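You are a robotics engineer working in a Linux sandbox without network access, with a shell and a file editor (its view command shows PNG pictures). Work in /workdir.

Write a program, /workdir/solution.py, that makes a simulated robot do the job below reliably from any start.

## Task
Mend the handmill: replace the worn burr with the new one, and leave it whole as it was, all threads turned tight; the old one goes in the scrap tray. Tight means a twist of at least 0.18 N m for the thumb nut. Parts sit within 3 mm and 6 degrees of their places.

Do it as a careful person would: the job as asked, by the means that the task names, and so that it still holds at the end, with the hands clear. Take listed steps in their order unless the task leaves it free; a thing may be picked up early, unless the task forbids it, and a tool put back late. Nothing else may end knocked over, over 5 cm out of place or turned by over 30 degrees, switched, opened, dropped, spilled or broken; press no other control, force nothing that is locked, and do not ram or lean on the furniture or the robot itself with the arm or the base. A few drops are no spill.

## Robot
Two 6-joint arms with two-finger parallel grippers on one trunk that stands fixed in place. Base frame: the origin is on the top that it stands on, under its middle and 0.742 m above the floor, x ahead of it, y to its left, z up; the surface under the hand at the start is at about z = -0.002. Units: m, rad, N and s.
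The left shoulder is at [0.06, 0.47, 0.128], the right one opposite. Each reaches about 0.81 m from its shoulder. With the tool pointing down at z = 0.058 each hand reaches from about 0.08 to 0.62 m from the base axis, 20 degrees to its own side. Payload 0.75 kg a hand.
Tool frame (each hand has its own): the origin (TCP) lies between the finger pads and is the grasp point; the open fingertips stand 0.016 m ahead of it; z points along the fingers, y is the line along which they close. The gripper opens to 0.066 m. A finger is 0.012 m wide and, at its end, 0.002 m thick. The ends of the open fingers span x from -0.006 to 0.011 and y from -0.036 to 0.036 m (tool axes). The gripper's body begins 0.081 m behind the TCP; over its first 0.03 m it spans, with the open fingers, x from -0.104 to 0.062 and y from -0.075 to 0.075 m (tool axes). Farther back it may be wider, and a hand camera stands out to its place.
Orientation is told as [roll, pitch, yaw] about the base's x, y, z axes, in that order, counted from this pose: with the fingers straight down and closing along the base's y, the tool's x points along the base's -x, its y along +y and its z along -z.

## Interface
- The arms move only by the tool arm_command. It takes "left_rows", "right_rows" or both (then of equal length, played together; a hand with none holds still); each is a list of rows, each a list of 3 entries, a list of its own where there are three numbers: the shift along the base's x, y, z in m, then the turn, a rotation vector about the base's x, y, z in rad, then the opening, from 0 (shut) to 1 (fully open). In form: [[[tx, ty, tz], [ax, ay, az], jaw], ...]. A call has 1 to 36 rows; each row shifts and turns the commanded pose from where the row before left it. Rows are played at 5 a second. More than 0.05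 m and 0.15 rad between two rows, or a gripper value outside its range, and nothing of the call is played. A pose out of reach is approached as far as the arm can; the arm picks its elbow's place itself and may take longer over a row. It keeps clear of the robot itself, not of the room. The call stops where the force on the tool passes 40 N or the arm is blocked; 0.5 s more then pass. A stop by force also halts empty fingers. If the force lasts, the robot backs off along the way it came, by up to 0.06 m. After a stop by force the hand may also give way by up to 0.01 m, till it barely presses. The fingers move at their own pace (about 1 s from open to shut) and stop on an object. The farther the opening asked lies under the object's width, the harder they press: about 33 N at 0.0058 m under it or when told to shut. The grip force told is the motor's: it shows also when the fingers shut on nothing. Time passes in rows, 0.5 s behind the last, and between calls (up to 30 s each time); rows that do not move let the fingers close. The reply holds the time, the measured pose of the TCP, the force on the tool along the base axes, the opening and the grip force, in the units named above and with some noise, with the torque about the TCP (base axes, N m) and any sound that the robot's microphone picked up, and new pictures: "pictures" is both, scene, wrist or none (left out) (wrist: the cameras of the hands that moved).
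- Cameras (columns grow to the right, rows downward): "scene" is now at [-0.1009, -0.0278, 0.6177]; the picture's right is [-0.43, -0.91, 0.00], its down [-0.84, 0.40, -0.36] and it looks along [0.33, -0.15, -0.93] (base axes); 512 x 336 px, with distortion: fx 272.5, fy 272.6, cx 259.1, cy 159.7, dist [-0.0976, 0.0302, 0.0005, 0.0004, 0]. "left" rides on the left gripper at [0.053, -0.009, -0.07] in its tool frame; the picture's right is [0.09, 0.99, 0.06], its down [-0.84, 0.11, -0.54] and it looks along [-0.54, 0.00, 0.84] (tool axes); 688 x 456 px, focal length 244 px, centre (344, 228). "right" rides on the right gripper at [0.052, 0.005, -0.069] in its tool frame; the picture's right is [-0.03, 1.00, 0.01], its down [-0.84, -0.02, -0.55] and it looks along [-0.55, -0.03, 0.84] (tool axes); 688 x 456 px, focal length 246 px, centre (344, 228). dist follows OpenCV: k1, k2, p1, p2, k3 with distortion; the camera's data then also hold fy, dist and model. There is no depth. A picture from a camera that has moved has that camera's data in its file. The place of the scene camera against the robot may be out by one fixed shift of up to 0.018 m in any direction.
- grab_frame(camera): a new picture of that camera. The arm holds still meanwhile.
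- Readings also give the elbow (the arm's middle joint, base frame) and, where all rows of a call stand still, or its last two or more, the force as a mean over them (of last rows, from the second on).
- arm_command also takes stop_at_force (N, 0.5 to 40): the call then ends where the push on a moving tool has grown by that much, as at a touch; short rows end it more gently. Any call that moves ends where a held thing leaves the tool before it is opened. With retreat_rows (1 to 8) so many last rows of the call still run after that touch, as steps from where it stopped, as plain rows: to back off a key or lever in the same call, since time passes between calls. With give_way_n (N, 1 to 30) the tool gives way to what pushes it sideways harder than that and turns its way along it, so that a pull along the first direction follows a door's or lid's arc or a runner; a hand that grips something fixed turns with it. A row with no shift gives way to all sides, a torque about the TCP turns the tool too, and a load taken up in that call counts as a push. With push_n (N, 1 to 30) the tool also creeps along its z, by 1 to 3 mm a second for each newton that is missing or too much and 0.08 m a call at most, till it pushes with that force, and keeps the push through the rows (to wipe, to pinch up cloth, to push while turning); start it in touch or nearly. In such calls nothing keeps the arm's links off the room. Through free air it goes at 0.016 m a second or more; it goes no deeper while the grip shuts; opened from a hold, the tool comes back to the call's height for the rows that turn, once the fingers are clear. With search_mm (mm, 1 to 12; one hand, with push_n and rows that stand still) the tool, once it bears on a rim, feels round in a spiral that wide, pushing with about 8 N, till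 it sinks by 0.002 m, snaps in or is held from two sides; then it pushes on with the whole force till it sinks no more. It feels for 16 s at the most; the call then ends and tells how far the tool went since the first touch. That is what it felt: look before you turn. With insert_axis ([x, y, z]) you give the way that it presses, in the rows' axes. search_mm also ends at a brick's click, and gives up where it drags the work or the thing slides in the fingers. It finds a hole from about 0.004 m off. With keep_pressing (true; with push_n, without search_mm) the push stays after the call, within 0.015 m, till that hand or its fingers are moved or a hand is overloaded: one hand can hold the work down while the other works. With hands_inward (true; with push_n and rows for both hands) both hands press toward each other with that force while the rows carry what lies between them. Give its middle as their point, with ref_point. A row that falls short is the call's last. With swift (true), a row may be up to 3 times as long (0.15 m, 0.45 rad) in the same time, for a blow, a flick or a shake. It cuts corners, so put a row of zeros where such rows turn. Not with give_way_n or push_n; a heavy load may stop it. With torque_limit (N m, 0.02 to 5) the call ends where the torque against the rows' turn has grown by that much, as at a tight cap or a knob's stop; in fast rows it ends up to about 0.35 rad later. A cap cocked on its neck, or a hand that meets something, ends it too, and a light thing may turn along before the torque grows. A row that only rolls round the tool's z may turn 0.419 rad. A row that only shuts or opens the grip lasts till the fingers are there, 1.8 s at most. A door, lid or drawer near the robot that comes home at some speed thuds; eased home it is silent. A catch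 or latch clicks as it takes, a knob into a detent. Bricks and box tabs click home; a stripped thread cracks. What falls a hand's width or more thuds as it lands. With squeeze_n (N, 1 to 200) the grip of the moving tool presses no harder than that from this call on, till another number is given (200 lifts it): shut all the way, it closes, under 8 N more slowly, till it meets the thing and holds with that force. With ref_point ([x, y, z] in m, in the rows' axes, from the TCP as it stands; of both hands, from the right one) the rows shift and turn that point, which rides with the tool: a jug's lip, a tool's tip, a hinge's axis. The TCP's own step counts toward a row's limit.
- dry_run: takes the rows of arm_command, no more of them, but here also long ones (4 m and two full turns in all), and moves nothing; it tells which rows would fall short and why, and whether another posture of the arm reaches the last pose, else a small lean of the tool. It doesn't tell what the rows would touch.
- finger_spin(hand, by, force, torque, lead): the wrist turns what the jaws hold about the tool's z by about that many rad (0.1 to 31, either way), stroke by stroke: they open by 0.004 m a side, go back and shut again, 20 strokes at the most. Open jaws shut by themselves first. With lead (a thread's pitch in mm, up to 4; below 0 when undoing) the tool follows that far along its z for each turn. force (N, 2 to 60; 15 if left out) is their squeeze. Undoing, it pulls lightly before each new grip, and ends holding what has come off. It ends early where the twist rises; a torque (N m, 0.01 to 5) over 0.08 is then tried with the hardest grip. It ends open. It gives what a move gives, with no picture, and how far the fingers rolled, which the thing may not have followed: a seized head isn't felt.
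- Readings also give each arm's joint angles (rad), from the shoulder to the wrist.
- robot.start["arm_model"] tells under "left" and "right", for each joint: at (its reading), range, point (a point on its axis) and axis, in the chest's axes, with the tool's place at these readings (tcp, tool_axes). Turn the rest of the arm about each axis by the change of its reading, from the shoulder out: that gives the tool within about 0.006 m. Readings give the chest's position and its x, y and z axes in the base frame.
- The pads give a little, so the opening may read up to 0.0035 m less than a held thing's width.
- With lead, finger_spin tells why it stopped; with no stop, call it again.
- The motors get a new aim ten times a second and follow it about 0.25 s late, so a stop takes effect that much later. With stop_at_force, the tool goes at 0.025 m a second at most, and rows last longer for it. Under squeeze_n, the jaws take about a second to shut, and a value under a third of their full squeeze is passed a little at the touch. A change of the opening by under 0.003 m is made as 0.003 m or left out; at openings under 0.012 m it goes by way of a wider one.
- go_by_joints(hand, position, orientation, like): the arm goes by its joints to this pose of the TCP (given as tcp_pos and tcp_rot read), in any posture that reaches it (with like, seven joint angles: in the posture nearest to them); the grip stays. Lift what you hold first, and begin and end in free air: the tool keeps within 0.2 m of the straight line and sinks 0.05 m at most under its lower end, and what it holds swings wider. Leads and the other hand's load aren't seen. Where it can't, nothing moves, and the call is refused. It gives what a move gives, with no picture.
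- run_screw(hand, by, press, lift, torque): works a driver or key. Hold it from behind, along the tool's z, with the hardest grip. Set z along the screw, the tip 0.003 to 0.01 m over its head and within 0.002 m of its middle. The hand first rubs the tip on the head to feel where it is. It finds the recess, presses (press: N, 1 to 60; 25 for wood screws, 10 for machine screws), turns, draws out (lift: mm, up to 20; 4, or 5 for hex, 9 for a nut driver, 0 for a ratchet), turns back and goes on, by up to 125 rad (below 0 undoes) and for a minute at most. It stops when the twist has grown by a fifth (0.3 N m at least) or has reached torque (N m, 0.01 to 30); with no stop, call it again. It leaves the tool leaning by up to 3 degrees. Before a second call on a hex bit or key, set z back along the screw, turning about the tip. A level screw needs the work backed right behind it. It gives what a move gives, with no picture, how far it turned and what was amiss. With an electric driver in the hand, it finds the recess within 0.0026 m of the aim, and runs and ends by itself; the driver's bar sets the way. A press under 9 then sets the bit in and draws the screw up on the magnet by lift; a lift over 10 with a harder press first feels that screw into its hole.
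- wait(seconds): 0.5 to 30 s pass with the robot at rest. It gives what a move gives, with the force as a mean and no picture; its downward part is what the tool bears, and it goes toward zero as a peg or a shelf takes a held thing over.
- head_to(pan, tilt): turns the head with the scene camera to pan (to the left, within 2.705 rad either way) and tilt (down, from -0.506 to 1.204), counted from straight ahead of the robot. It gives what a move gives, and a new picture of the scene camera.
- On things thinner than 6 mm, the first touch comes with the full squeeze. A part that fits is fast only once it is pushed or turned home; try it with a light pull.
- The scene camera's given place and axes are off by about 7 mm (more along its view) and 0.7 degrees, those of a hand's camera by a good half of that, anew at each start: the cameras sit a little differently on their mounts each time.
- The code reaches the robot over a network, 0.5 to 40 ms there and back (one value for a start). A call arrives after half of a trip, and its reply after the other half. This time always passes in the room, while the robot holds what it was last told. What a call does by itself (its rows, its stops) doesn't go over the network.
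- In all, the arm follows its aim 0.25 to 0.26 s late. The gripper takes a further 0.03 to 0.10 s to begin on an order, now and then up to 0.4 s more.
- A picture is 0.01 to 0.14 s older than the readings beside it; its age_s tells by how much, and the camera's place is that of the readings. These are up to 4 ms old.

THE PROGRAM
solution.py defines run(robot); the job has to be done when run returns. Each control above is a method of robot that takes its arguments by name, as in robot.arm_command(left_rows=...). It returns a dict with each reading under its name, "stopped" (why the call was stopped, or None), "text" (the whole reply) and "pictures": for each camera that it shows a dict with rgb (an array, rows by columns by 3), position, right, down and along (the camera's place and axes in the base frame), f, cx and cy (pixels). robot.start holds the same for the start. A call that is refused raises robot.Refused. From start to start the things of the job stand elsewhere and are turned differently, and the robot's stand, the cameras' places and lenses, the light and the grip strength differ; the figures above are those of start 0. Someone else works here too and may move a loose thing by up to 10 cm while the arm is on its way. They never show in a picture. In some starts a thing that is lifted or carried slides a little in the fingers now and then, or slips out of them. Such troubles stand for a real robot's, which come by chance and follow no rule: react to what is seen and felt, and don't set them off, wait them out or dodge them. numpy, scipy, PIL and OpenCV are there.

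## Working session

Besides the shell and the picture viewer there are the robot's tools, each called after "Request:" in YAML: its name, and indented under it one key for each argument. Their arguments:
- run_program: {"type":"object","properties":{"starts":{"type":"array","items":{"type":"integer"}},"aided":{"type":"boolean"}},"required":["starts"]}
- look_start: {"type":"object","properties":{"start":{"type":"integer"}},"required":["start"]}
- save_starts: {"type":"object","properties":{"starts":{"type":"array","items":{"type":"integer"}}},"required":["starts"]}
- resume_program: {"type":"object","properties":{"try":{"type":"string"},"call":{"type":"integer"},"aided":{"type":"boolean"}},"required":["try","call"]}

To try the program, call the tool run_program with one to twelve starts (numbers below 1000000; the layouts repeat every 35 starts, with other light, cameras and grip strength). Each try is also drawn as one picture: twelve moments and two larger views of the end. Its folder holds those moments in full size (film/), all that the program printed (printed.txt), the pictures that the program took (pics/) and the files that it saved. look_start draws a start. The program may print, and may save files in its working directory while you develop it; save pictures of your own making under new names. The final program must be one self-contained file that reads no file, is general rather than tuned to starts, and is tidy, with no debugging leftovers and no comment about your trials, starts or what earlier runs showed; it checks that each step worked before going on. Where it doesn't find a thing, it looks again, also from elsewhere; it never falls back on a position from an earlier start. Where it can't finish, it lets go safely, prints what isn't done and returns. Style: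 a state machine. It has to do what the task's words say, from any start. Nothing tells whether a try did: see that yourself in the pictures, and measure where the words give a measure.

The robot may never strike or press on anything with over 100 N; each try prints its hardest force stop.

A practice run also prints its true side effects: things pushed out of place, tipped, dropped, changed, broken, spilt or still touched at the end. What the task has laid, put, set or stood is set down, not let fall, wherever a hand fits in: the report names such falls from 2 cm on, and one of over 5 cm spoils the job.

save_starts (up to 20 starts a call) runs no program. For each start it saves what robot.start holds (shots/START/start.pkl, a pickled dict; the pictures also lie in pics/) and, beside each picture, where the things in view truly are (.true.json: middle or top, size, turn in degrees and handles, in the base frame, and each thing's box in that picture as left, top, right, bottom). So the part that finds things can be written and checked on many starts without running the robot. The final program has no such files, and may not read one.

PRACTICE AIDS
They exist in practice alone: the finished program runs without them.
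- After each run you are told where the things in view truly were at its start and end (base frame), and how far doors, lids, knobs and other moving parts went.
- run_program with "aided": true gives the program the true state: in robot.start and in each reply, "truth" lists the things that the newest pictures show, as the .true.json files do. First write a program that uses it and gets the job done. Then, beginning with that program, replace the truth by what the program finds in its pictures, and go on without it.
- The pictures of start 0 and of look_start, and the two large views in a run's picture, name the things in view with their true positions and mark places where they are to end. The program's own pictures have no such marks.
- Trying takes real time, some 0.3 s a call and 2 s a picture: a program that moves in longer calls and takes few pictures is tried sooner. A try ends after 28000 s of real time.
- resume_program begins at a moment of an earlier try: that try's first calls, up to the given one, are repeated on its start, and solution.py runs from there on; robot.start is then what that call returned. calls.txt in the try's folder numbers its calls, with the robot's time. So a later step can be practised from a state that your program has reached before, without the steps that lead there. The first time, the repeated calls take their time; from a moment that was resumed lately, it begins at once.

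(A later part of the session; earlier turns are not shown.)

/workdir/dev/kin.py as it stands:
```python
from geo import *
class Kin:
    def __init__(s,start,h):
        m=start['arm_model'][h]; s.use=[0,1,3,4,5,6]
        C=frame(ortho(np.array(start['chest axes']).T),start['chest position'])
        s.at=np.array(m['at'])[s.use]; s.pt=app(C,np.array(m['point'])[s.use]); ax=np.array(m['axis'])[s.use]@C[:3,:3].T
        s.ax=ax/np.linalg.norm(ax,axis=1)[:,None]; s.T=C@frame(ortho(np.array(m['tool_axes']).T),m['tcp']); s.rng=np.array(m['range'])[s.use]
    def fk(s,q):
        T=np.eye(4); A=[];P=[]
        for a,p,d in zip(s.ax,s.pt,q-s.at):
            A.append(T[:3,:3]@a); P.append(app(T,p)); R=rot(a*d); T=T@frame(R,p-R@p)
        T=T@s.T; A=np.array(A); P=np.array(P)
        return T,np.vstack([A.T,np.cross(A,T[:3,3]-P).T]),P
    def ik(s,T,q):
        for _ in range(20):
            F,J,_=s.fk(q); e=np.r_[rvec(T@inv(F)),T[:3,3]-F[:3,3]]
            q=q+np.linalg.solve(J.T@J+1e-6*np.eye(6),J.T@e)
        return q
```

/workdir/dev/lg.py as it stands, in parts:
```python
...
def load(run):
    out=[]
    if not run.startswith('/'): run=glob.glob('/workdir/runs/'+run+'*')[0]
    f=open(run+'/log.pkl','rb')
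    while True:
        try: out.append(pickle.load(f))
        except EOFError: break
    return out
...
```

```bash
cd /workdir && cat src/d_arm.py
```

```text
# ---------------------------------------------------------------------------- the arms

Column = namedtuple("Column", "x y radius top")
TRUNK = [Column(0, 0, 0.058, 0.07), Column(0, 0, 0.026, 0.7)]
HAND_BALLS = np.array([  # x, y, z in the tool's frame, and radius
    [0.004, 0.033, 0.004, 0.006], [0.004, -0.033, 0.004, 0.006],
    [0.002, 0.045, -0.03, 0.016], [0.002, -0.045, -0.03, 0.016],
    [0.0, 0.055, -0.09, 0.025], [0.0, -0.055, -0.09, 0.025],
    [0.058, 0.0, -0.085, 0.028], [-0.078, 0.0, -0.118, 0.028],
    [0.0, 0.0, -0.14, 0.045], [0.0, 0.0, -0.2, 0.045]])


def clearance(tool, columns):
    """Smallest distance between the hand and upright columns."""
    balls = apply(tool, HAND_BALLS[:, :3])[:, None]
    x, y, radius, top = np.array(columns).T
    aside, above = np.hypot(balls[..., 0] - x, balls[..., 1] - y) - radius, balls[..., 2] - top
    distance = np.where(np.minimum(aside, above) > 0, np.hypot(aside, above), np.maximum(aside, above))
    return (distance - HAND_BALLS[:, 3:]).min()


class Chain:
    """The six joints of an arm."""

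    JOINTS = [0, 1, 3, 4, 5, 6]

    def __init__(self, start, side):
        model = start["arm_model"][side]
        chest = frame(squared_up(start["chest axes"]), start["chest position"])
        self.at, self.limits, points, axes = (np.array(model[key], float)[self.JOINTS]
                                              for key in ("at", "range", "point", "axis"))
        self.points = apply(chest, points)
        self.axes = axes / norm(axes, axis=1, keepdims=True) @ chest[:3, :3].T
        self.tool = chest @ frame(squared_up(model["tool_axes"]), model["tcp"])
        self.limits += [0.07, -0.07]
        self.limits[2, 0], self.limits[3], self.limits[4, 0] = 0.45, (-1.5, 1.5), 0.35

    def forward(self, q):
        """The tool's pose, and how it turns and shifts with each joint."""
        pose, axes, points = np.eye(4), [], []
        for axis, point, angle in zip(self.axes, self.points, q - self.at):
            axes.append(pose[:3, :3] @ axis)
            points.append(apply(pose, point))
            swing = cv2.Rodrigues(axis * angle)[0]
            pose = pose @ frame(swing, point - swing @ point)
        pose = pose @ self.tool
        return pose, np.hstack([axes, np.cross(axes, pose[:3, 3] - points)]).T

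    def bearing(self, point):
        return np.arctan2(point[1] - self.points[0, 1], point[0] - self.points[0, 0])

    def solve(self, pose, near=None):
        """Joint angles that give the pose, whatever their limits, or None."""
        if near is None:
            bearing = self.bearing(apply(pose, [0, 0, -0.2]))
            near = [-bearing, 0.2, 1.6, 0, 1.2, wrap(np.arctan2(-pose[0, 1], pose[1, 1]) - bearing)]
        q = np.array(near, float)
        for _ in range(25):
            reached, slopes = self.forward(q)
            miss = offset(pose, reached)
            if norm(miss) < 2e-5:
                return q
            step = np.linalg.solve(slopes.T @ slopes + 1e-6 * np.eye(6), slopes.T @ miss)
            q += step / max(1, 2 * abs(step).max())
        return None

    def allows(self, q):
        return q is not None and bool(np.all((q > self.limits[:, 0]) & (q < self.limits[:, 1])))

    def error_modes(self, q):
        """Ways in which the tool may lie off its reading: stand, joint zeros and sag."""
        pose, slopes = self.forward(q)
        lever = pose[:3, 3] - self.points[1]
        return np.hstack([0.005 * np.hstack([np.eye(3), np.cross(np.eye(3), lever)]).T,
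                          0.003 * np.eye(6)[:, 3:], 0.03 * slopes, 0.03 * slopes[:, 1:5] * slopes[5, 1:5]])


Stance = namedtuple("Stance", "side load q modes")
Sighting = namedtuple("Sighting", "stance error noise lever")


class Calibration:
    """The mill's pose and size and the errors of the arms' readings, learnt together from
    every sighting of the mill by Gaussian process regression."""

    MILL_SPREAD = np.array([0.03, 0.03, 0.01, 0.15, 0.05])
    LOCAL_SPREAD = np.array([0.003] * 3 + [0.0007] * 3)

    def __init__(self):
        self.start_at(np.eye(4))

    def start_at(self, mill):
        self.mill, self.unit = mill, MM
        self.sightings, self.weights, self.change = [], [], np.zeros(5)

    def likeness(self, a, b):
        if a.side != b.side:
            return np.zeros((6, 6))
        near = np.exp(-2 * norm(a.q - b.q) ** 2) * (1 if a.load == b.load else 0.3)
        return a.modes @ b.modes.T + np.diag(near * self.LOCAL_SPREAD ** 2)

    def error(self, stance):
        return sum((self.likeness(stance, seen.stance) @ weight
                    for seen, weight in zip(self.sightings, self.weights)), np.zeros(6))

    def add(self, stance, reading, tool, eye, weight):
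        """Takes in that the tool, read at one pose, was seen at another against the mill."""
        lever = np.c_[np.eye(6)[:, 3:], np.r_[0, 0, 1, np.cross([0, 0, 1], (tool - self.mill)[:3, 3])],
                      np.r_[0, 0, 0, eye - self.mill[:3, 3]]]
        noise = np.linalg.inv(weight / 2 + np.eye(6)) + np.diag([0.001 ** 2] * 3 + [0.0002 ** 2] * 3)
        self.sightings = self.sightings[:10] + self.sightings[10:][-50:]
        self.sightings.append(Sighting(stance, offset(tool, reading) - lever @ self.change, noise, lever))
        levers = np.vstack([seen.lever for seen in self.sightings]) * self.MILL_SPREAD
        joint = np.block([[self.likeness(a.stance, b.stance) + (a is b) * a.noise
                           for b in self.sightings] for a in self.sightings]) + levers @ levers.T
        weights = np.linalg.solve(joint, np.concatenate([seen.error for seen in self.sightings]))
        change = -self.MILL_SPREAD * (levers.T @ weights)
        x, y, z, yaw, growth = change - self.change
        self.mill, self.unit = moved(self.mill, np.array([0, 0, yaw, x, y, z])), self.unit * (1 + growth)
        self.weights, self.change = weights.reshape(-1, 6), change


class Arm:
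    """One arm. Its joints are soft and stick, so each is aimed a little beyond its goal: by the
    friction's play in the way it has to go, and by a bias that is learnt from where it ends."""

    FULL_GAP = 0.066
    PLAY = np.array([0.004, 0.009, 0.004, 0.0015, 0.0015, 0.002])

    def __init__(self, link, side, calibration):
        self.link, self.side, self.calibration = link, side, calibration
        self.chain = Chain(link.robot.start, side)
        self.aim = self.reading()
        self.bias = np.array([0, -0.008, -0.01, 0, 0.004, 0])
        self.jaw = 1.0
        self.load = None
        self.camera = None

    def tells(self, what):
        return np.array(self.link.readings[f"{self.side}_{what}"], float)

    def reading(self):
        return frame(Rotation.from_euler("xyz", self.tells("tcp_rot")).as_matrix() @ DOWN,
                     self.tells("tcp_pos"))

    def gap(self):
        return float(self.tells("finger_gap"))

    def twist(self):
        """The torque with which the tool turns what it holds about its z."""
        return -self.tells("moment") @ self.reading()[:3, 2]

    def joints(self):
        told = self.tells("joint angles")[Chain.JOINTS]
        fine = self.chain.solve(self.reading(), told)
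        return told if fine is None else fine

    def stance(self, q):
        return Stance(self.side, self.load, q, self.chain.error_modes(q))

    def pose(self):
        """Where the tool truly is."""
        return moved(self.reading(), self.calibration.error(self.stance(self.joints())))

    def posture(self, pose, near=None):
        """Joint readings at which the tool truly is at the pose, or None."""
        q = self.chain.solve(moved(pose, -self.calibration.error(self.stance(
            self.joints() if near is None else near))), near)
        for _ in range(2):
            if q is not None:
                q = self.chain.solve(moved(pose, -self.calibration.error(self.stance(q))), q)
        return q if self.chain.allows(q) else None

    def send(self, aims, **options):
        """Plays tool poses as rows. True if a stop that was asked for ended them."""
        for first in range(0, len(aims), 36):
            batch = aims[first:first + 36]
            steps = [offset(b, a) for a, b in zip([self.aim] + batch, batch)]
            rows = [[step[3:].tolist(), step[:3].tolist(), float(self.jaw)] for step in steps]
            reply = self.link.call("arm_command", **{f"{self.side}_rows": rows}, **options)
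            why = reply["stopped"] or ("out of reach" if "out of reach" in reply["text"] else None)
            self.aim = self.reading() if why else batch[-1]
            if why and "left the tool" in why:
                raise Slipped("it slipped out of the fingers")
            if why and "asked" not in why:
                raise Trouble(f"the {self.side} arm was held up: {why}")
            if why:
                return True
        return False

    def drive(self, path, learn=True):
        """Leads the joints along a path."""
        ways = np.clip((path[-1] - self.joints()) / 0.0015, -1, 1)
        aims = np.array(path) + self.bias + self.PLAY * ways
        self.send([self.chain.forward(q)[0] for q in aims])
        if learn:
            miss = np.clip(path[-1] - self.joints(), -0.03, 0.03)
            self.bias = np.clip(self.bias + miss * np.clip(abs(miss) / 0.01, 0.3, 0.8), -0.07, 0.07)

    def glide(self, goal, step=0.006, learn=True):
        """Moves the tool in a straight line, by about step m a row."""
        start, q = self.reading(), self.joints()
        last = self.posture(goal, q)
        if last is None:
            raise Trouble(f"the {self.side} arm cannot reach there")
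        whole = offset(self.chain.forward(last)[0], start)
        count = int(max(norm(whole[3:]) / step, norm(whole[:3]) / 0.06)) + 2
        path = [self.chain.solve(moved(start, whole * share), q + share * (last - q))
                for share in np.arange(1, count + 1) / count]
        self.drive([q for q in path if q is not None], learn)

    def settle(self, goal, within=MM, point=(0, 0, 0), tries=8):
        """Glides until a point of the tool is within that much of its goal, sideways."""
        for _ in range(tries):
            self.glide(goal)
            pose = self.pose()
            miss = (apply(goal, point) - apply(pose, point)) * [1, 1, 0.6]
            if norm(miss) < within and norm(offset(goal, pose)[:3]) < 0.015:
                return
```

```bash
cd /workdir && ls dev runs runs/010_start0 | head -120; cat dev/base.py; cat dev/lg.py; cat v.py; cat crop.py; cat solution.py
```

```text
dev:
__pycache__
an1.py
ba0.py
ba1.py
ba2.py
base.py
crude.py
dims.py
e2.py
e3.py
fing0.py
g0.pkl
g1.pkl
geo.py
kin.py
lg.py
mill0.py
sys2.py
sys3.py
th0.pkl
v004.pkl

runs:
003_start0
004_start0
005_start0
006_start0
007_start0
008_start0
009_start0
010_start0
011_start0
011_start1
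011_start2
012_start0
013_start0
014_start0
015_start0
016_start0
017_start0
018_start0
019_start0
020_start0
020_start5

runs/010_start0:
calls.txt
film
film.png
log.pkl
pics
printed.txt
solution.py
import numpy as np, cv2, pickle, time, os
from scipy.spatial.transform import Rotation as Rot
R0=np.diag([-1.,1,-1])
def rotm(rpy): return Rot.from_euler('xyz',rpy).as_matrix()@R0
def rpy(R): return Rot.from_matrix(R@R0.T).as_euler('xyz')
np.set_printoptions(precision=4,suppress=True,linewidth=160)
class Log:
    def __init__(s,robot):
        s._r=robot; s.start=robot.start; s.Refused=robot.Refused; s.n=0; s.last=robot.start
        s.f=open('log.pkl','wb'); s._put('start',{},robot.start)
    def _put(s,name,kw,r):
        q=dict(r); q['pictures']={c:{k:(cv2.imencode('.png',v)[1] if k=='rgb' else v) for k,v in p.items()} for c,p in (r.get('pictures') or {}).items()}
        pickle.dump((name,kw,q),s.f); s.f.flush()
    def __getattr__(s,name):
        def call(**kw):
            r=getattr(s._r,name)(**kw); s.n+=1; s._put(name,kw,r)
            if 'left_tcp_pos' in r: s.last=r
            return r
        return call
def pose(r,hand): return np.array(r[hand+'_tcp_pos']),rotm(r[hand+'_tcp_rot'])
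def extra(r):
    return [l for l in r['text'].split('\n') if not l.startswith(('left_','right_','chest','head pan','clock','left joints','right joints'))]
class Arm:
    def __init__(s,robot,hand):
        s.r=robot; s.h=hand; s.p,s.R=pose(robot.last,hand); s.jaw=1.0 if robot.last[hand+'_grasp_force']<3 else 0.0
    def sync(s): s.p,s.R=pose(s.r.last,s.h)
    def show(s,r,tag=''):
        p,R=pose(r,s.h)
        print(s.r.n,tag,s.h[0],'p',p,'err',np.round((p-s.p)*1000,1),np.round(np.degrees(Rot.from_matrix(R@s.R.T).as_rotvec()),1),'F',r[s.h+'_ft_force'],r[s.h+'_moment'],'gap',r[s.h+'_finger_gap'],r[s.h+'_grasp_force'],r['stopped'] or '',extra(r) or '')
    def move(s,p=None,R=None,jaw=None,pic=None,step=0.03,hold=0,tag='',**kw):
        p=s.p if p is None else np.array(p,float); R=s.R if R is None else R
        if jaw is not None: s.jaw=jaw
        d=p-s.p; w=Rot.from_matrix(R@s.R.T).as_rotvec()
        n=min(36-hold,int(max(np.linalg.norm(d)/step,np.linalg.norm(w)/0.12))+1)
        rows=[[list(d/n),list(w/n),s.jaw]]*n+[[[0,0,0],[0,0,0],s.jaw]]*hold
        if pic: kw['pictures']=pic
        r=s.r.arm_command(**{s.h+'_rows':rows},**kw)
        s.p,s.R=p,R
        s.show(r,tag)
        return r
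def truth(r,name):
    for t in r.get('truth') or []:
        if t['name'].startswith(name) and 'centre' in t: return t
def ptruth(r,*names):
    for n in names:
        t=truth(r,n)
        if t: print('    T',n,t['centre'],t['yaw'],t['tilt'],t['foot_top_z'])
import pickle,cv2,numpy as np,glob
def load(run):
    out=[]
    if not run.startswith('/'): run=glob.glob('/workdir/runs/'+run+'*')[0]
    f=open(run+'/log.pkl','rb')
    while True:
        try: out.append(pickle.load(f))
        except EOFError: break
    return out
def pic(entry,cam):
    p=dict(entry[2]['pictures'][cam]); p['rgb']=cv2.imdecode(p['rgb'],1); return p
import sys; sys.path.insert(0,'/workdir/dev')
from lg import *; from crop import tile
# usage: v.py run cols zoom x0,y0,x1,y1 idx[cam]...
L=load(sys.argv[1]); n=int(sys.argv[2]); k=float(sys.argv[3]); x0,y0,x1,y1=map(int,sys.argv[4].split(',')); ims=[]
for a in sys.argv[5:]:
    c={'l':'left','r':'right','s':'scene'}.get(a[-1]); i=int(a.rstrip('lrs'))
    c=c or list(L[i][2]['pictures'])[0]
    im=pic(L[i],c)['rgb'][:,:,::-1]
    if c!='scene': im=cv2.rotate(im,cv2.ROTATE_180)[y0:y1,x0:x1]
    im=cv2.resize((255*(im/255)**0.8).astype(np.uint8),None,fx=k,fy=k,interpolation=cv2.INTER_CUBIC); cv2.putText(im,a,(3,14),0,0.5,(0,255,255)); ims.append(im)
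tile(ims,n,'/workdir/pics/a.png')
import cv2,numpy as np,sys
def crop(path,x0,y0,x1,y1,k,rot=False):
    im=cv2.imread(path)
    if rot: im=cv2.rotate(im,cv2.ROTATE_180)
    return cv2.resize(im[y0:y1,x0:x1],None,fx=k,fy=k,interpolation=cv2.INTER_CUBIC)
def tile(ims,n,out='pics/a.png'):
    h=max(i.shape[0] for i in ims); w=max(i.shape[1] for i in ims)
    ims=[cv2.copyMakeBorder(i,0,h-i.shape[0],0,w-i.shape[1],cv2.BORDER_CONSTANT) for i in ims]
    while len(ims)%n: ims.append(ims[0]*0)
    cv2.imwrite(out,np.vstack([np.hstack(ims[i:i+n]) for i in range(0,len(ims),n)]))
import sys; sys.path.insert(0,'/workdir/dev'); sys.path.insert(0,'/workdir')
from mend import *
np.set_printoptions(precision=2,suppress=True,linewidth=170)
class Link:
    def __init__(s,robot): s.robot=robot; s.readings=robot.start; s.n=0
    def call(s,name,**kw):
        r=getattr(s.robot,name)(**kw); s.readings=r; s.n+=1; return r
def run(robot):
    link=Link(robot); A=Arm(link,'left',Calibration()); rng=np.random.default_rng(0)
    P=shift(.16,.05,.27)@turn(z=-1.3)@turn(y=-.5)@frame(DOWN); pt=apply(inverse(P),[.16,.05,.21])
    A.glide(shift(.15,.3,.35)@turn(z=-1.1)@frame(DOWN),.02); A.glide(P,.02); A.settle(P)
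    base=Arm.drive
    def dith(amp,n):
        def drive(s,path,learn=True):
            a=np.array(amp)*1e-3
            path=list(path)+[path[-1]]*max(0,n-len(path)); m=len(path)
            base(s,[q+a*(-1)**(m-k)*min(1,(m-1-k)/(n-1)) for k,q in enumerate(path)],learn)
        return drive
    p0=Arm.PLAY.copy()
    for name,d,play in [('plain',base,p0),('dither',dith([8,0,12,6,6,0],7),p0*[0,1,0,0,0,1]),('full',dith([8,30,12,6,6,4],7),p0*0),('wrist',dith([0,0,0,6,6,0],5),p0*[1,1,1,0,0,1])]:
        Arm.drive=d; Arm.PLAY=play; N=[]; E=[]; E0=[]
        for i in range(10):
            G=shift(*rng.normal(0,.002,3))@P
            A.glide(shift(z=.012)@P); n=link.n; A.settle(G,.0007,pt); N.append(link.n-n); E0.append(apply(A.pose(),pt)-apply(G,pt))
            G=shift(z=-.006)@G; A.glide(G,.003,False); E.append(apply(A.pose(),pt)-apply(G,pt))
        print(name,N,np.sqrt(np.mean(np.square(E0),0))*1e3,np.mean(E,0)*1e3,np.std(E,0)*1e3,A.bias*1e3)
```

View /workdir/start0/pics/000_scene.png

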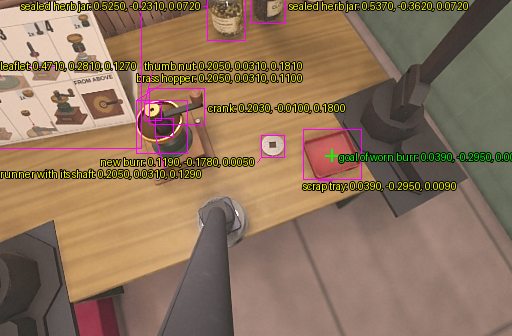

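View /workdir/start0/pics/000_right.png

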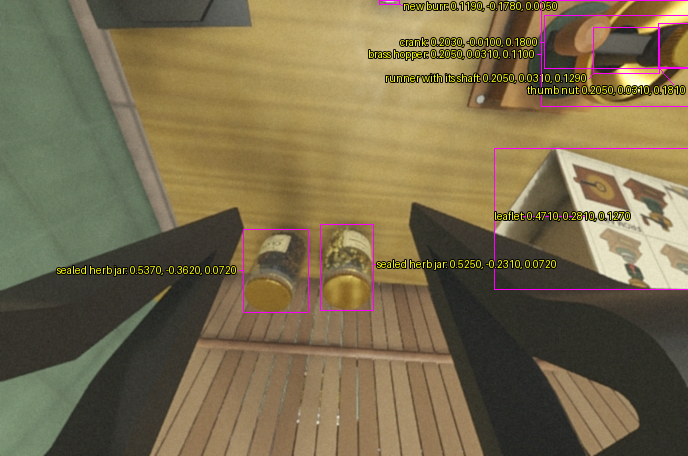

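```bash
cd /workdir && head -c 5000 truth_all.txt; cat shots/0/pics/*scene.true.json | head -c 4000; ls shots/0 shots/0/pics; cat dev/dims.py
```

```text
== 0 [-0.44, 1.201] [0.3006, 0.4697, 0.3525] [0.2705, -0.2299, 0.3569]
   new burr     [0.119, -0.178, 0.005] [0.054, 0.054, 0.013] -20.0 0 [-0.002, 0.011]
   runner with  [0.205, 0.031, 0.129] [0.054, 0.054, 0.084] -94.0 0 [0.087, 0.171]
   brass hopper [0.205, 0.031, 0.11] [0.091, 0.091, 0.084] -94.0 0 [0.068, 0.152]
   crank        [0.203, -0.01, 0.18] [0.109, 0.029, 0.044] -94.0 4 [0.154, 0.206]
   thumb nut    [0.205, 0.031, 0.181] [0.029, 0.029, 0.015] -42.0 0 [0.173, 0.189]
   leaflet      [0.471, 0.281, 0.127] [0.408, 0.187, 0.258] -105.0 0 [-0.002, 0.256]
   scrap tray   [0.039, -0.295, 0.009] [0.114, 0.098, 0.021] -98.0 0 [-0.002, 0.019]
== 1 [-0.187, 1.143] [0.2994, 0.4707, 0.3243] [0.3291, -0.3535, 0.3309]
   new burr     [0.355, -0.324, 0.004] [0.053, 0.053, 0.012] -52.0 0 [-0.002, 0.01]
   runner with  [0.149, 0.002, 0.125] [0.053, 0.053, 0.082] -83.0 0 [0.084, 0.166]
   brass hopper [0.149, 0.002, 0.106] [0.088, 0.088, 0.082] -83.0 0 [0.065, 0.147]
   crank        [0.154, -0.036, 0.176] [0.106, 0.028, 0.043] -83.0 0 [0.155, 0.198]
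   thumb nut    [0.149, 0.002, 0.174] [0.028, 0.028, 0.015] -83.0 0 [0.167, 0.182]
   leaflet      [0.347, 0.38, 0.124] [0.401, 0.184, 0.253] -72.0 0 [-0.002, 0.251]
   scrap tray   [0.248, -0.15, 0.008] [0.119, 0.093, 0.021] 95.0 0 [-0.002, 0.018]
== 2 [-0.271, 1.201] [0.3003, 0.4712, 0.3235] [0.2533, -0.1385, 0.3284]
   new burr     [0.135, -0.15, 0.003] [0.052, 0.052, 0.012] -140.0 0 [-0.003, 0.009]
   runner with  [0.122, 0.082, 0.124] [0.052, 0.052, 0.081] -91.0 0 [0.083, 0.164]
   brass hopper [0.122, 0.082, 0.105] [0.088, 0.088, 0.081] -91.0 0 [0.064, 0.146]
   crank        [0.121, 0.042, 0.174] [0.105, 0.028, 0.043] -91.0 2 [0.15, 0.197]
   thumb nut    [0.122, 0.082, 0.174] [0.028, 0.028, 0.015] 164.0 0 [0.166, 0.181]
   leaflet      [0.419, 0.331, 0.136] [0.439, 0.201, 0.277] -102.0 0 [-0.003, 0.274]
   scrap tray   [0.01, -0.249, 0.007] [0.111, 0.1, 0.021] -86.0 0 [-0.003, 0.018]
== 3 [-0.424, 1.201] [0.2999, 0.4708, 0.324] [0.2948, -0.195, 0.3301]
   new burr     [0.22, -0.175, 0.005] [0.052, 0.052, 0.012] 123.0 0 [-0.001, 0.011]
   runner with  [0.172, 0.054, 0.125] [0.052, 0.052, 0.081] -85.0 0 [0.084, 0.166]
   brass hopper [0.172, 0.054, 0.106] [0.088, 0.088, 0.081] -85.0 0 [0.066, 0.147]
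   crank        [0.175, 0.016, 0.176] [0.105, 0.028, 0.043] -85.0 0 [0.155, 0.198]
   thumb nut    [0.172, 0.054, 0.174] [0.028, 0.028, 0.015] -85.0 0 [0.167, 0.182]
   leaflet      [0.351, 0.312, 0.14] [0.448, 0.205, 0.283] -81.0 0 [-0.001, 0.281]
   scrap tray   [0.063, -0.291, 0.009] [0.113, 0.092, 0.021] -95.0 0 [-0.001, 0.019]
== 4 [-0.26, 0.988] [0.3, 0.4697, 0.3353] [0.2827, -0.309, 0.3412]
   new burr     [0.236, -0.143, 0.003] [0.056, 0.056, 0.013] -72.0 0 [-0.003, 0.01]
   runner with  [0.15, -0.031, 0.132] [0.056, 0.056, 0.087] -96.0 0 [0.088, 0.175]
   brass hopper [0.15, -0.031, 0.112] [0.094, 0.094, 0.087] -96.0 0 [0.068, 0.155]
   crank        [0.146, -0.073, 0.184] [0.112, 0.03, 0.046] -96.0 4 [0.157, 0.21]
   thumb nut    [0.15, -0.031, 0.185] [0.03, 0.03, 0.016] -26.0 0 [0.177, 0.193]
   scrap tray   [0.243, -0.382, 0.008] [0.117, 0.1, 0.022] 81.0 0 [-0.003, 0.018]
   leaflet      [0.426, 0.259, 0.124] [0.403, 0.185, 0.255] -94.0 0 [-0.003, 0.252]
== 5 [-0.204, 1.201] [0.3, 0.4697, 0.3265] [0.2976, -0.1921, 0.3323]
   new burr     [0.148, -0.167, 0.005] [0.053, 0.053, 0.012] 56.0 0 [-0.001, 0.011]
   runner with  [0.2, 0.046, 0.127] [0.053, 0.053, 0.082] -94.0 0 [0.086, 0.168]
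   brass hopper [0.2, 0.046, 0.108] [0.089, 0.089, 0.082] -94.0 0 [0.067, 0.149]
   crank        [0.197, 0.007, 0.179] [0.106, 0.028, 0.043] -94.0 0 [0.157, 0.2]
   thumb nut    [0.2, 0.046, 0.176] [0.028, 0.028, 0.015] -94.0 0 [0.169, 0.184]
   leaflet      [0.469, 0.243, 0.14] [0.447, 0.205, 0.282] -77.0 0 [-0.001, 0.281]
   scrap tray   [0.076, -0.285, 0.01] [0.116, 0.093, 0.021] -89.0 0 [-0.001, 0.02]
== 6 [-0.271, 1.014] [0.3001, 0.4686, 0.3233] [0.255, -0.1346, 0.329]
   new burr     [0.164, -0.35, -0.001] [0.054, 0.054, 0.013] 33.0 0 [-0.008, 0.005]
   runner with  [0.138, 0.082, 0.123] [0.054, 0.054, 0.084] -86.0 0 [0.081, 0.165]
   brass hopper [0.138, 0.082, 0.104] [0.091, 0.091, 0.084] -86.0 0 [0.062, 0.146]
   crank        [0.141, 0.041, 0.173] [0.108, 0.029, 0.044] -86.0 5 [0.146, 0.2]
   thumb nut    [0.138, 0.082, 0.175] [0.029, 0.029, 0.015] 106.0 0 [0.168, 0.183]
   leaflet      [0.337, 0.392, 0.128] [0.43, 0.197, 0.271] -90.0 0 [-0.008, 0.264]
   scrap tray   [0.226, -0.162, 0.003] [0.118, 0.099, 0.022] 126.0 0 [-0.008, 0.014]
== 7 [-0.33, 1.187] [0.2998, 0.4697, 0.3234] [0.2863, -0.2081, 0.3278]
   new burr     [0.176, -0.15, -0.002] [0.054, 0.054, 0.012] 157.0 0 [-0.008, 0.004]
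   runner with  [0.199, 0.04, 0.122] [0.054, 0.054, 0.083] -95.0 0 [0.08, 0.163]
   brass hopper [0.199, 0.04, 0.102] [0.09, 0.09, 0.083] -95.0 0 [0.061, 0.144]
   crank        [0.196, -0.001, 0.172] [0.108, 0.029, 0.044] -95.0 4 [0.146, 0.197]
   thumb nut    [0.199, 0.04, 0.173] [{"time_s": 0.0, "things": [{"name": "new burr", "centre": [0.119, -0.178, 0.005], "size": [0.054, 0.054, 0.013], "yaw": -20.0, "tilt": 0, "foot_top_z": [-0.002, 0.011], "box": [261, 135, 284, 157]}, {"name": "runner with its shaft", "centre": [0.205, 0.031, 0.129], "size": [0.054, 0.054, 0.084], "yaw": -94.0, "tilt": 0, "foot_top_z": [0.087, 0.171], "box": [155, 118, 173, 136]}, {"name": "brass hopper", "centre": [0.205, 0.031, 0.11], "size": [0.091, 0.091, 0.084], "yaw": -94.0, "tilt": 0, "foot_top_z": [0.068, 0.152], "box": [136, 100, 187, 153]}, {"name": "crank", "centre": [0.203, -0.01, 0.18], "size": [0.109, 0.029, 0.044], "yaw": -94.0, "tilt": 4, "foot_top_z": [0.154, 0.206], "box": [149, 88, 204, 124]}, {"name": "thumb nut", "centre": [0.205, 0.031, 0.181], "size": [0.029, 0.029, 0.015], "yaw": -42.0, "tilt": 0, "foot_top_z": [0.173, 0.189], "box": [144, 103, 161, 120]}, {"name": "scrap tray", "top": [0.039, -0.295, 0.002], "size": [0.108, 0.092], "yaw": -98.0}, {"name": "leaflet", "centre": [0.471, 0.281, 0.127], "size": [0.408, 0.187, 0.258], "yaw": -105.0, "tilt": 0, "foot_top_z": [-0.002, 0.256], "box": [-16, -6, 141, 148]}, {"name": "sealed herb jar", "centre": [0.525, -0.231, 0.072], "size": [0.092, 0.092, 0.146], "yaw": -132.0, "tilt": 0, "foot_top_z": [-0.002, 0.145], "box": [207, -25, 245, 40]}, {"name": "sealed herb jar", "centre": [0.537, -0.362, 0.072], "size": [0.092, 0.092, 0.146], "yaw": -65.0, "tilt": 0, "foot_top_z": [-0.002, 0.145], "box": [251, -26, 285, 23]}, {"name":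 "scrap tray", "centre": [0.039, -0.295, 0.009], "size": [0.114, 0.098, 0.021], "yaw": -98.0, "tilt": 0, "foot_top_z": [-0.002, 0.019], "box": [303, 129, 361, 179]}]}shots/0:
pics
start.pkl

shots/0/pics:
000_left.json
000_left.png
000_left.true.json
000_right.json
000_right.png
000_right.true.json
000_scene.json
000_scene.png
000_scene.true.json
import json,glob,numpy as np
D=[]
for s in range(35):
    T={}
    for f in glob.glob(f'/workdir/shots/{s}/pics/*.true.json'):
        j=json.load(open(f)); j=j if isinstance(j,list) else j.get('things') or list(j.values())[0]
        for t in j:
            if 'centre' in t: T[t['name']]=t
    D.append(T)
if __name__=='__main__':
    print(set(k for T in D for k in T))
    z0=np.array([(T.get('new burr') or T['leaflet'])['foot_top_z'][0] for T in D])
    top=np.array([T['runner with its shaft']['foot_top_z'][1]+T['runner with its shaft']['centre'][2]+T['brass hopper']['foot_top_z'][1] for T in D])-3*z0
    s=top/top[0]; print(np.round(s,3))
    for n in ['new burr','runner with its shaft','brass hopper','crank','thumb nut','scrap tray']:
        ok=[i for i,T in enumerate(D) if n in T and (n not in('crank','thumb nut') or (T['crank']['tilt']==0 and abs(T['thumb nut']['yaw']-T['crank']['yaw'])<3))]
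        X=np.array([np.r_[D[i][n]['size'],np.array(D[i][n]['foot_top_z'])-z0[i],D[i][n]['centre'][2]-z0[i]]/(s[i] if n!='scrap tray' else 1) for i in ok])*1e3
        print(n,len(ok),np.round(X.mean(0),2),np.round(X.std(0),2))
    print([int((T['thumb nut']['yaw']-T['crank']['yaw'])%360) for T in D]); print([T['crank']['tilt'] for T in D]); print([int(T['crank']['yaw']-T['brass hopper']['yaw']) for T in D])
```

```bash
cd /workdir && python3 - <<'E'
import sys; sys.path.insert(0,'dev')
from lg import *
L=load('010')
for i,e in enumerate(L):
    if e[2].get('pictures'): print(i,e[0],list(e[2]['pictures']),end='; ')
E
cat runs/010_start0/solution.py; cat dev/crude.py
```

```text
0 start ['scene', 'right', 'left']; 51 grab_frame ['right']; 60 grab_frame ['right']; 63 grab_frame ['right']; 65 grab_frame ['left']; 71 grab_frame ['left']; 77 grab_frame ['left']; 81 grab_frame ['left']; 84 grab_frame ['left']; 86 grab_frame ['left']; 88 grab_frame ['left']; 90 grab_frame ['left']; 101 grab_frame ['left']; 103 grab_frame ['left']; 104 grab_frame ['right']; 110 grab_frame ['left']; 111 grab_frame ['right']; 113 grab_frame ['left']; 119 grab_frame ['left']; 125 grab_frame ['left']; 129 grab_frame ['left']; 132 grab_frame ['left']; 134 grab_frame ['left']; 136 grab_frame ['left']; 138 grab_frame ['left']; 152 grab_frame ['left']; 154 grab_frame ['left']; 155 grab_frame ['right']; 161 grab_frame ['left']; 162 grab_frame ['right']; 168 grab_frame ['left']; 169 grab_frame ['right']; 171 grab_frame ['left']; 176 grab_frame ['left']; 182 grab_frame ['left']; 186 grab_frame ['left']; 189 grab_frame ['left']; 191 grab_frame ['left']; 193 grab_frame ['left']; 195 grab_frame ['left']; 208 grab_frame ['left']; 210 grab_frame ['left']; 211 grab_frame ['right']; 218 grab_frame ['left']; 219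 grab_frame ['right']; 226 grab_frame ['left']; 227 grab_frame ['right']; 229 grab_frame ['left']; 235 grab_frame ['left']; 241 grab_frame ['left']; 245 grab_frame ['left']; 248 grab_frame ['left']; 250 grab_frame ['left']; 252 grab_frame ['left']; 254 grab_frame ['left']; 272 grab_frame ['left']; 274 grab_frame ['left']; 275 grab_frame ['right']; 282 grab_frame ['left']; 283 grab_frame ['right']; 290 grab_frame ['left']; 291 grab_frame ['right']; 297 grab_frame ['left']; 303 grab_frame ['left']; 307 grab_frame ['left']; 310 grab_frame ['left']; 312 grab_frame ['left']; 314 grab_frame ['left']; 315 grab_frame ['right']; import sys; sys.path.insert(0,'/workdir/dev')
from crude import *
def run(robot):
    robot,L,R=arms(robot)
    m=np.array([.205,.031,0])
    def survey():
        for yaw,tilt,dist,z in [(-1.25,0,0.19,0.14),(-1.25,0.55,0.16,0.14),(-1.7,0.8,0.17,0.13),(-0.8,0.3,0.17,0.14)]:
            Rm=orient(yaw,tilt); p=m+[0,0,z]-Rm@np.array([-0.4,0,0.92])*dist-Rm@np.array([0.052,0,-0.07]); L.go(p,Rm,jaw=1); L.pic()
    def park(name,xy,z):
        L.go([*xy,L.p[2]],orient(np.arctan2(xy[1]-.47,xy[0]-.06)+1.25)@R0@L.R); L.go([*xy,z+0.02],fine=3); L.pic(name); L.line([0,0,-0.02],5,'set'); L.pic(name); L.grip(min(1,robot.last['left_finger_gap']/0.066+0.25)); L.line([0,0,0.05],2); L.pic(name); L.go([*xy,0.26])
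    R.go([0.27,-0.15,0.3],orient(2.0,0.4)); R.go([0.29,-0.12,0.17],orient(2.1,1.0))
    L.go([0.2,0.3,0.35],orient(-1.25))
    Rn=orient(-1.25,0,2.6)
    L.go(m+[0,0,0.225],Rn,fine=6,tag='above',jaw=0.65)
    L.line([0,0,-0.029],4); L.line([0,0,0],3,'down')
    show=L.show; L.show=lambda *a:None
    for k in range(12):
        L.grip(0); roll(L,-5.2,0.001)
        z0=L.true()[2,3]
        if k>4:
            L.send(frame(None,[0,0,0.006])@L.cmd); show('pull'); r=R.pic('thumb')
            if L.true()[2,3]>z0+0.002: break
            L.send(frame(None,[0,0,-0.006])@L.cmd)
        L.grip(0.62); roll(L,5.2); L.line([0,0,0],2)
    else: return
    L.show=show
    L.line([0,0,0.02],2); R.pic('thumb','crank'); roll(L,2.6); L.pic()
    park('thumb',(0.30,0.15),0.019)
    survey()
    Rc=orient(np.radians(-94),0.2)
    L.go(m+[0,0,0.22],Rc,fine=4,jaw=0.65); L.line([0,0,-0.046],5); L.line([0,0,0],2,'crank'); L.pic('crank'); L.grip(0); L.pic('crank'); R.pic()
    L.line([0,0,0.04],5,'up'); L.pic('crank'); R.pic(); robot.wait(seconds=20); L.pic('crank')
    park('crank',(0.10,0.22),0.016)
    survey()
    u=np.array([np.cos(-1.25),np.sin(-1.25),0])
    Rh=orient(-1.25,0,1.57)
    L.go(m-0.0445*u+[0,0,0.22],Rh,fine=4,jaw=0.3); L.line([0,0,-0.063],6); L.line([0,0,0],2,'hopper'); L.pic('brass'); L.grip(0); L.pic('brass'); R.pic()
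    L.line([0,0,0.06],5,'up'); L.pic('brass'); R.pic(); L.line([0,0,0.07],5,'up'); L.pic('brass'); R.pic(); robot.wait(seconds=20); L.pic('brass')
    park('brass',(0.22,0.27),0.086)
    survey()
    Rr=orient(-1.25,0.5)
    L.go(m+[0,0,0.21],Rr,fine=4,jaw=0.65); L.line([0,0,-0.062],6); L.line([0,0,0],2,'runner'); L.pic('runner'); L.grip(0); L.pic('runner'); R.pic()
    L.line([0,0,0.06],6,'up'); L.pic('runner'); R.pic(); L.line([0,0,0.055],6,'up'); L.pic('runner'); R.pic(); robot.wait(seconds=20); L.pic('runner','worn')
    park('runner',(0.33,0.05),0.059)
    survey()
    Rr=orient(-1.25,0.8)
    L.go(m-0.008*Rr[:,2]+[0,0,0.21],Rr,fine=4,jaw=1); L.line([0,0,-0.126],10); L.line([0,0,0],2,'burr'); L.pic('worn'); L.grip(0); L.pic('worn'); R.pic()
    L.line([0,0,0.06],6,'up'); L.pic('worn'); R.pic(); L.line([0,0,0.06],6,'up'); L.pic('worn'); R.pic()
    park('worn',(0.08,0.12),0.014)
    survey()
import sys; sys.path.insert(0,'/workdir/dev')
from kin import *
from base import Log, truth, ptruth, extra
import pickle
def feats(K,q):
    F,J,P=K.fk(q); r=F[:3,3]-P[1]
    cols=[np.r_[e,np.cross(e,r)]*0.005 for e in np.eye(3)]+[np.r_[0,0,0,e]*0.003 for e in np.eye(3)]+list(J.T*0.03)+[J[:,j]*J[5,j]*0.03 for j in (1,2,3,4)]
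    return np.array(cols).T
def orient(yaw,tilt=0,roll=0): return rot([0,0,yaw])@rot([0,-tilt,0])@R0@rot([0,0,roll])
class A:
    def __init__(s,robot,h,th):
        s.r=robot; s.h=h; s.K=Kin(pickle.load(open('/workdir/shots/0/start.pkl','rb')),h); s.th=th; s.cmd=s.read(); s.jaw=robot.last[h+'_finger_gap']/0.066 if robot.last[h+'_grasp_force']<3 else 0.; s.jaw=min(s.jaw,1)
    def read(s): return toolpose(s.r.last,s.h)
    def q(s): return np.array(s.r.last[s.h+'_joint angles'])[s.K.use]
    def err(s,T): return feats(s.K,s.K.ik(T,s.q()))@s.th
    def true(s):
        T=s.read(); e=s.err(T); return frame(rot(e[:3])@T[:3,:3],T[:3,3]+e[3:])
    def aim(s,T):
        e=s.err(T); return frame(rot(-e[:3])@T[:3,:3],T[:3,3]-e[3:])
    def show(s,tag=''):
        r=s.r.last; T=s.true(); h=s.h
        print(s.r.n,tag,h[0],np.round(T[:3,3]*1e3,1),'m-c',np.round((s.read()-s.cmd)[:3,3]*1e3,1),'F',r[h+'_ft_force'],r[h+'_moment'],'gap',r[h+'_finger_gap'],r[h+'_grasp_force'],r['stopped'] or '',extra(r) or '')
    def send(s,C,step=0.03,hold=0,**kw):
        d=(C-s.cmd)[:3,3]; w=rvec(C@inv(s.cmd)); n=min(36-hold,int(max(np.linalg.norm(d)/step,np.linalg.norm(w)/0.12))+1)
        r=s.r.arm_command(**{s.h+'_rows':[[list(d/n),list(w/n),s.jaw]]*n+[[[0,0,0],[0,0,0],s.jaw]]*hold},**kw); s.cmd=C
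        if r['stopped']:
            s.cmd=s.read(); s.show('STOP'); s.pic(cam='left'); s.pic(cam='right'); raise SystemExit
        return r
    def go(s,p,R=None,fine=0,jaw=None,tag=None,**kw):
        if jaw is not None: s.jaw=jaw
        if R is None: R=s.R
        s.R=R; s.p=np.array(p,float); T=s.aim(frame(R,p)); r=s.send(T,**kw)
        for i in range(fine):
            d=(T-s.read())[:3,3]; w=rvec(T@inv(s.read()))
            if np.linalg.norm(d)<0.0008 and np.linalg.norm(w)<0.006: break
            r=s.send(frame(rot(0.8*w)@s.cmd[:3,:3],s.cmd[:3,3]+0.8*d))
        if tag or r['stopped'] or extra(r): s.show(tag)
        return r
    def line(s,d,n,tag=None,**kw):
        for i in range(n):
            s.p=s.p+np.array(d)/n; T=s.aim(frame(s.R,s.p)); e=(T-s.read())[:3,3]-np.array(d)/n; w=rvec(T@inv(s.read()))
            r=s.send(frame(rot(0.6*w)@s.cmd[:3,:3],s.cmd[:3,3]+np.array(d)/n+0.6*e),step=0.008,**kw)
            if r['stopped'] or extra(r): s.show('line')
        if tag: s.show(tag)
    def grip(s,jaw,tag='grip',**kw):
        s.jaw=jaw; r=s.send(s.cmd,hold=1,**kw); s.show(tag); return r
    def pic(s,*names,cam=None):
        r=s.r.grab_frame(camera=cam or s.h); print(s.r.n,'pic',cam or s.h); ptruth(r,*names); return r
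def arms(robot):
    robot=Log(robot); th=pickle.load(open('/workdir/dev/th0.pkl','rb'))
    return robot,A(robot,'left',th['left']),A(robot,'right',th['right'])
if __name__=='__main__':
    from fing0 import *
    L=load('004'); st=L[0][2]; M=frame(rot([0,0,np.radians(-94)]),[.205,.031,-.002]); V=pickle.load(open('v004.pkl','rb'))
    CT={h:fcal(pic(L[0],h),inv(campose(pic(L[0],h)))@toolpose(st,h)) for h in ('left','right')}
    for sc in (1,0.98,0.97,0.99):
      out={}
      for hh in ('left','right'):
        X=[];Y=[]; W=np.array([1/0.002]*3+[1/0.0004]*3)
        for i,h,T in V:
            if h!=hh or i==6: continue
            T=T.copy(); T[:3,3]*=sc
            K=Kin(st,h); r=L[i][2]; Tt=M@inv(T)@CT[h]; Tr=toolpose(r,h); q=K.ik(Tr,np.array(r[h+'_joint angles'])[K.use])
            X.append(feats(K,q)*W[:,None]); Y.append(np.r_[rvec(Tt@inv(Tr)),(Tt-Tr)[:3,3]]*W)
        X=np.vstack(X);Y=np.concatenate(Y); th=np.linalg.solve(X.T@X+np.eye(X.shape[1]),X.T@Y); print(sc,hh,np.round(th,2),np.std(Y-X@th)); out[hh]=th
    pickle.dump(out,open('th0.pkl','wb'))
def jshow(L,tag=''):
    r=L.r.last; qm=L.K.ik(L.read(),L.q()); qc=L.K.ik(L.cmd,L.q())
    print(L.r.n,tag,r['clock'],'p',np.round(L.read()[:3,3]*1e3,1),'m-c',np.round((L.read()-L.cmd)[:3,3]*1e3,1),np.round(rvec(L.read()@inv(L.cmd))*1e3).astype(int),'q',np.round(qm*1e3).astype(int)[:5],'F',r[L.h+'_ft_force'])
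def roll(L,ang,dz=0,**kw):
    n=int(abs(ang)/0.4)+1; z=L.cmd[:3,2]; w=z*ang/n
    r=L.r.arm_command(**{L.h+'_rows':[[[0,0,dz/n],list(w),L.jaw]]*n},**kw); L.cmd=frame(rot(w*n)@L.cmd[:3,:3],L.cmd[:3,3]+[0,0,dz]); L.R=L.R@rot([0,0,ang]); L.p=L.p+[0,0,dz]
    if r['stopped']: L.cmd=L.read()
    L.show(f'roll q6={L.q()[5]}'); return r
```

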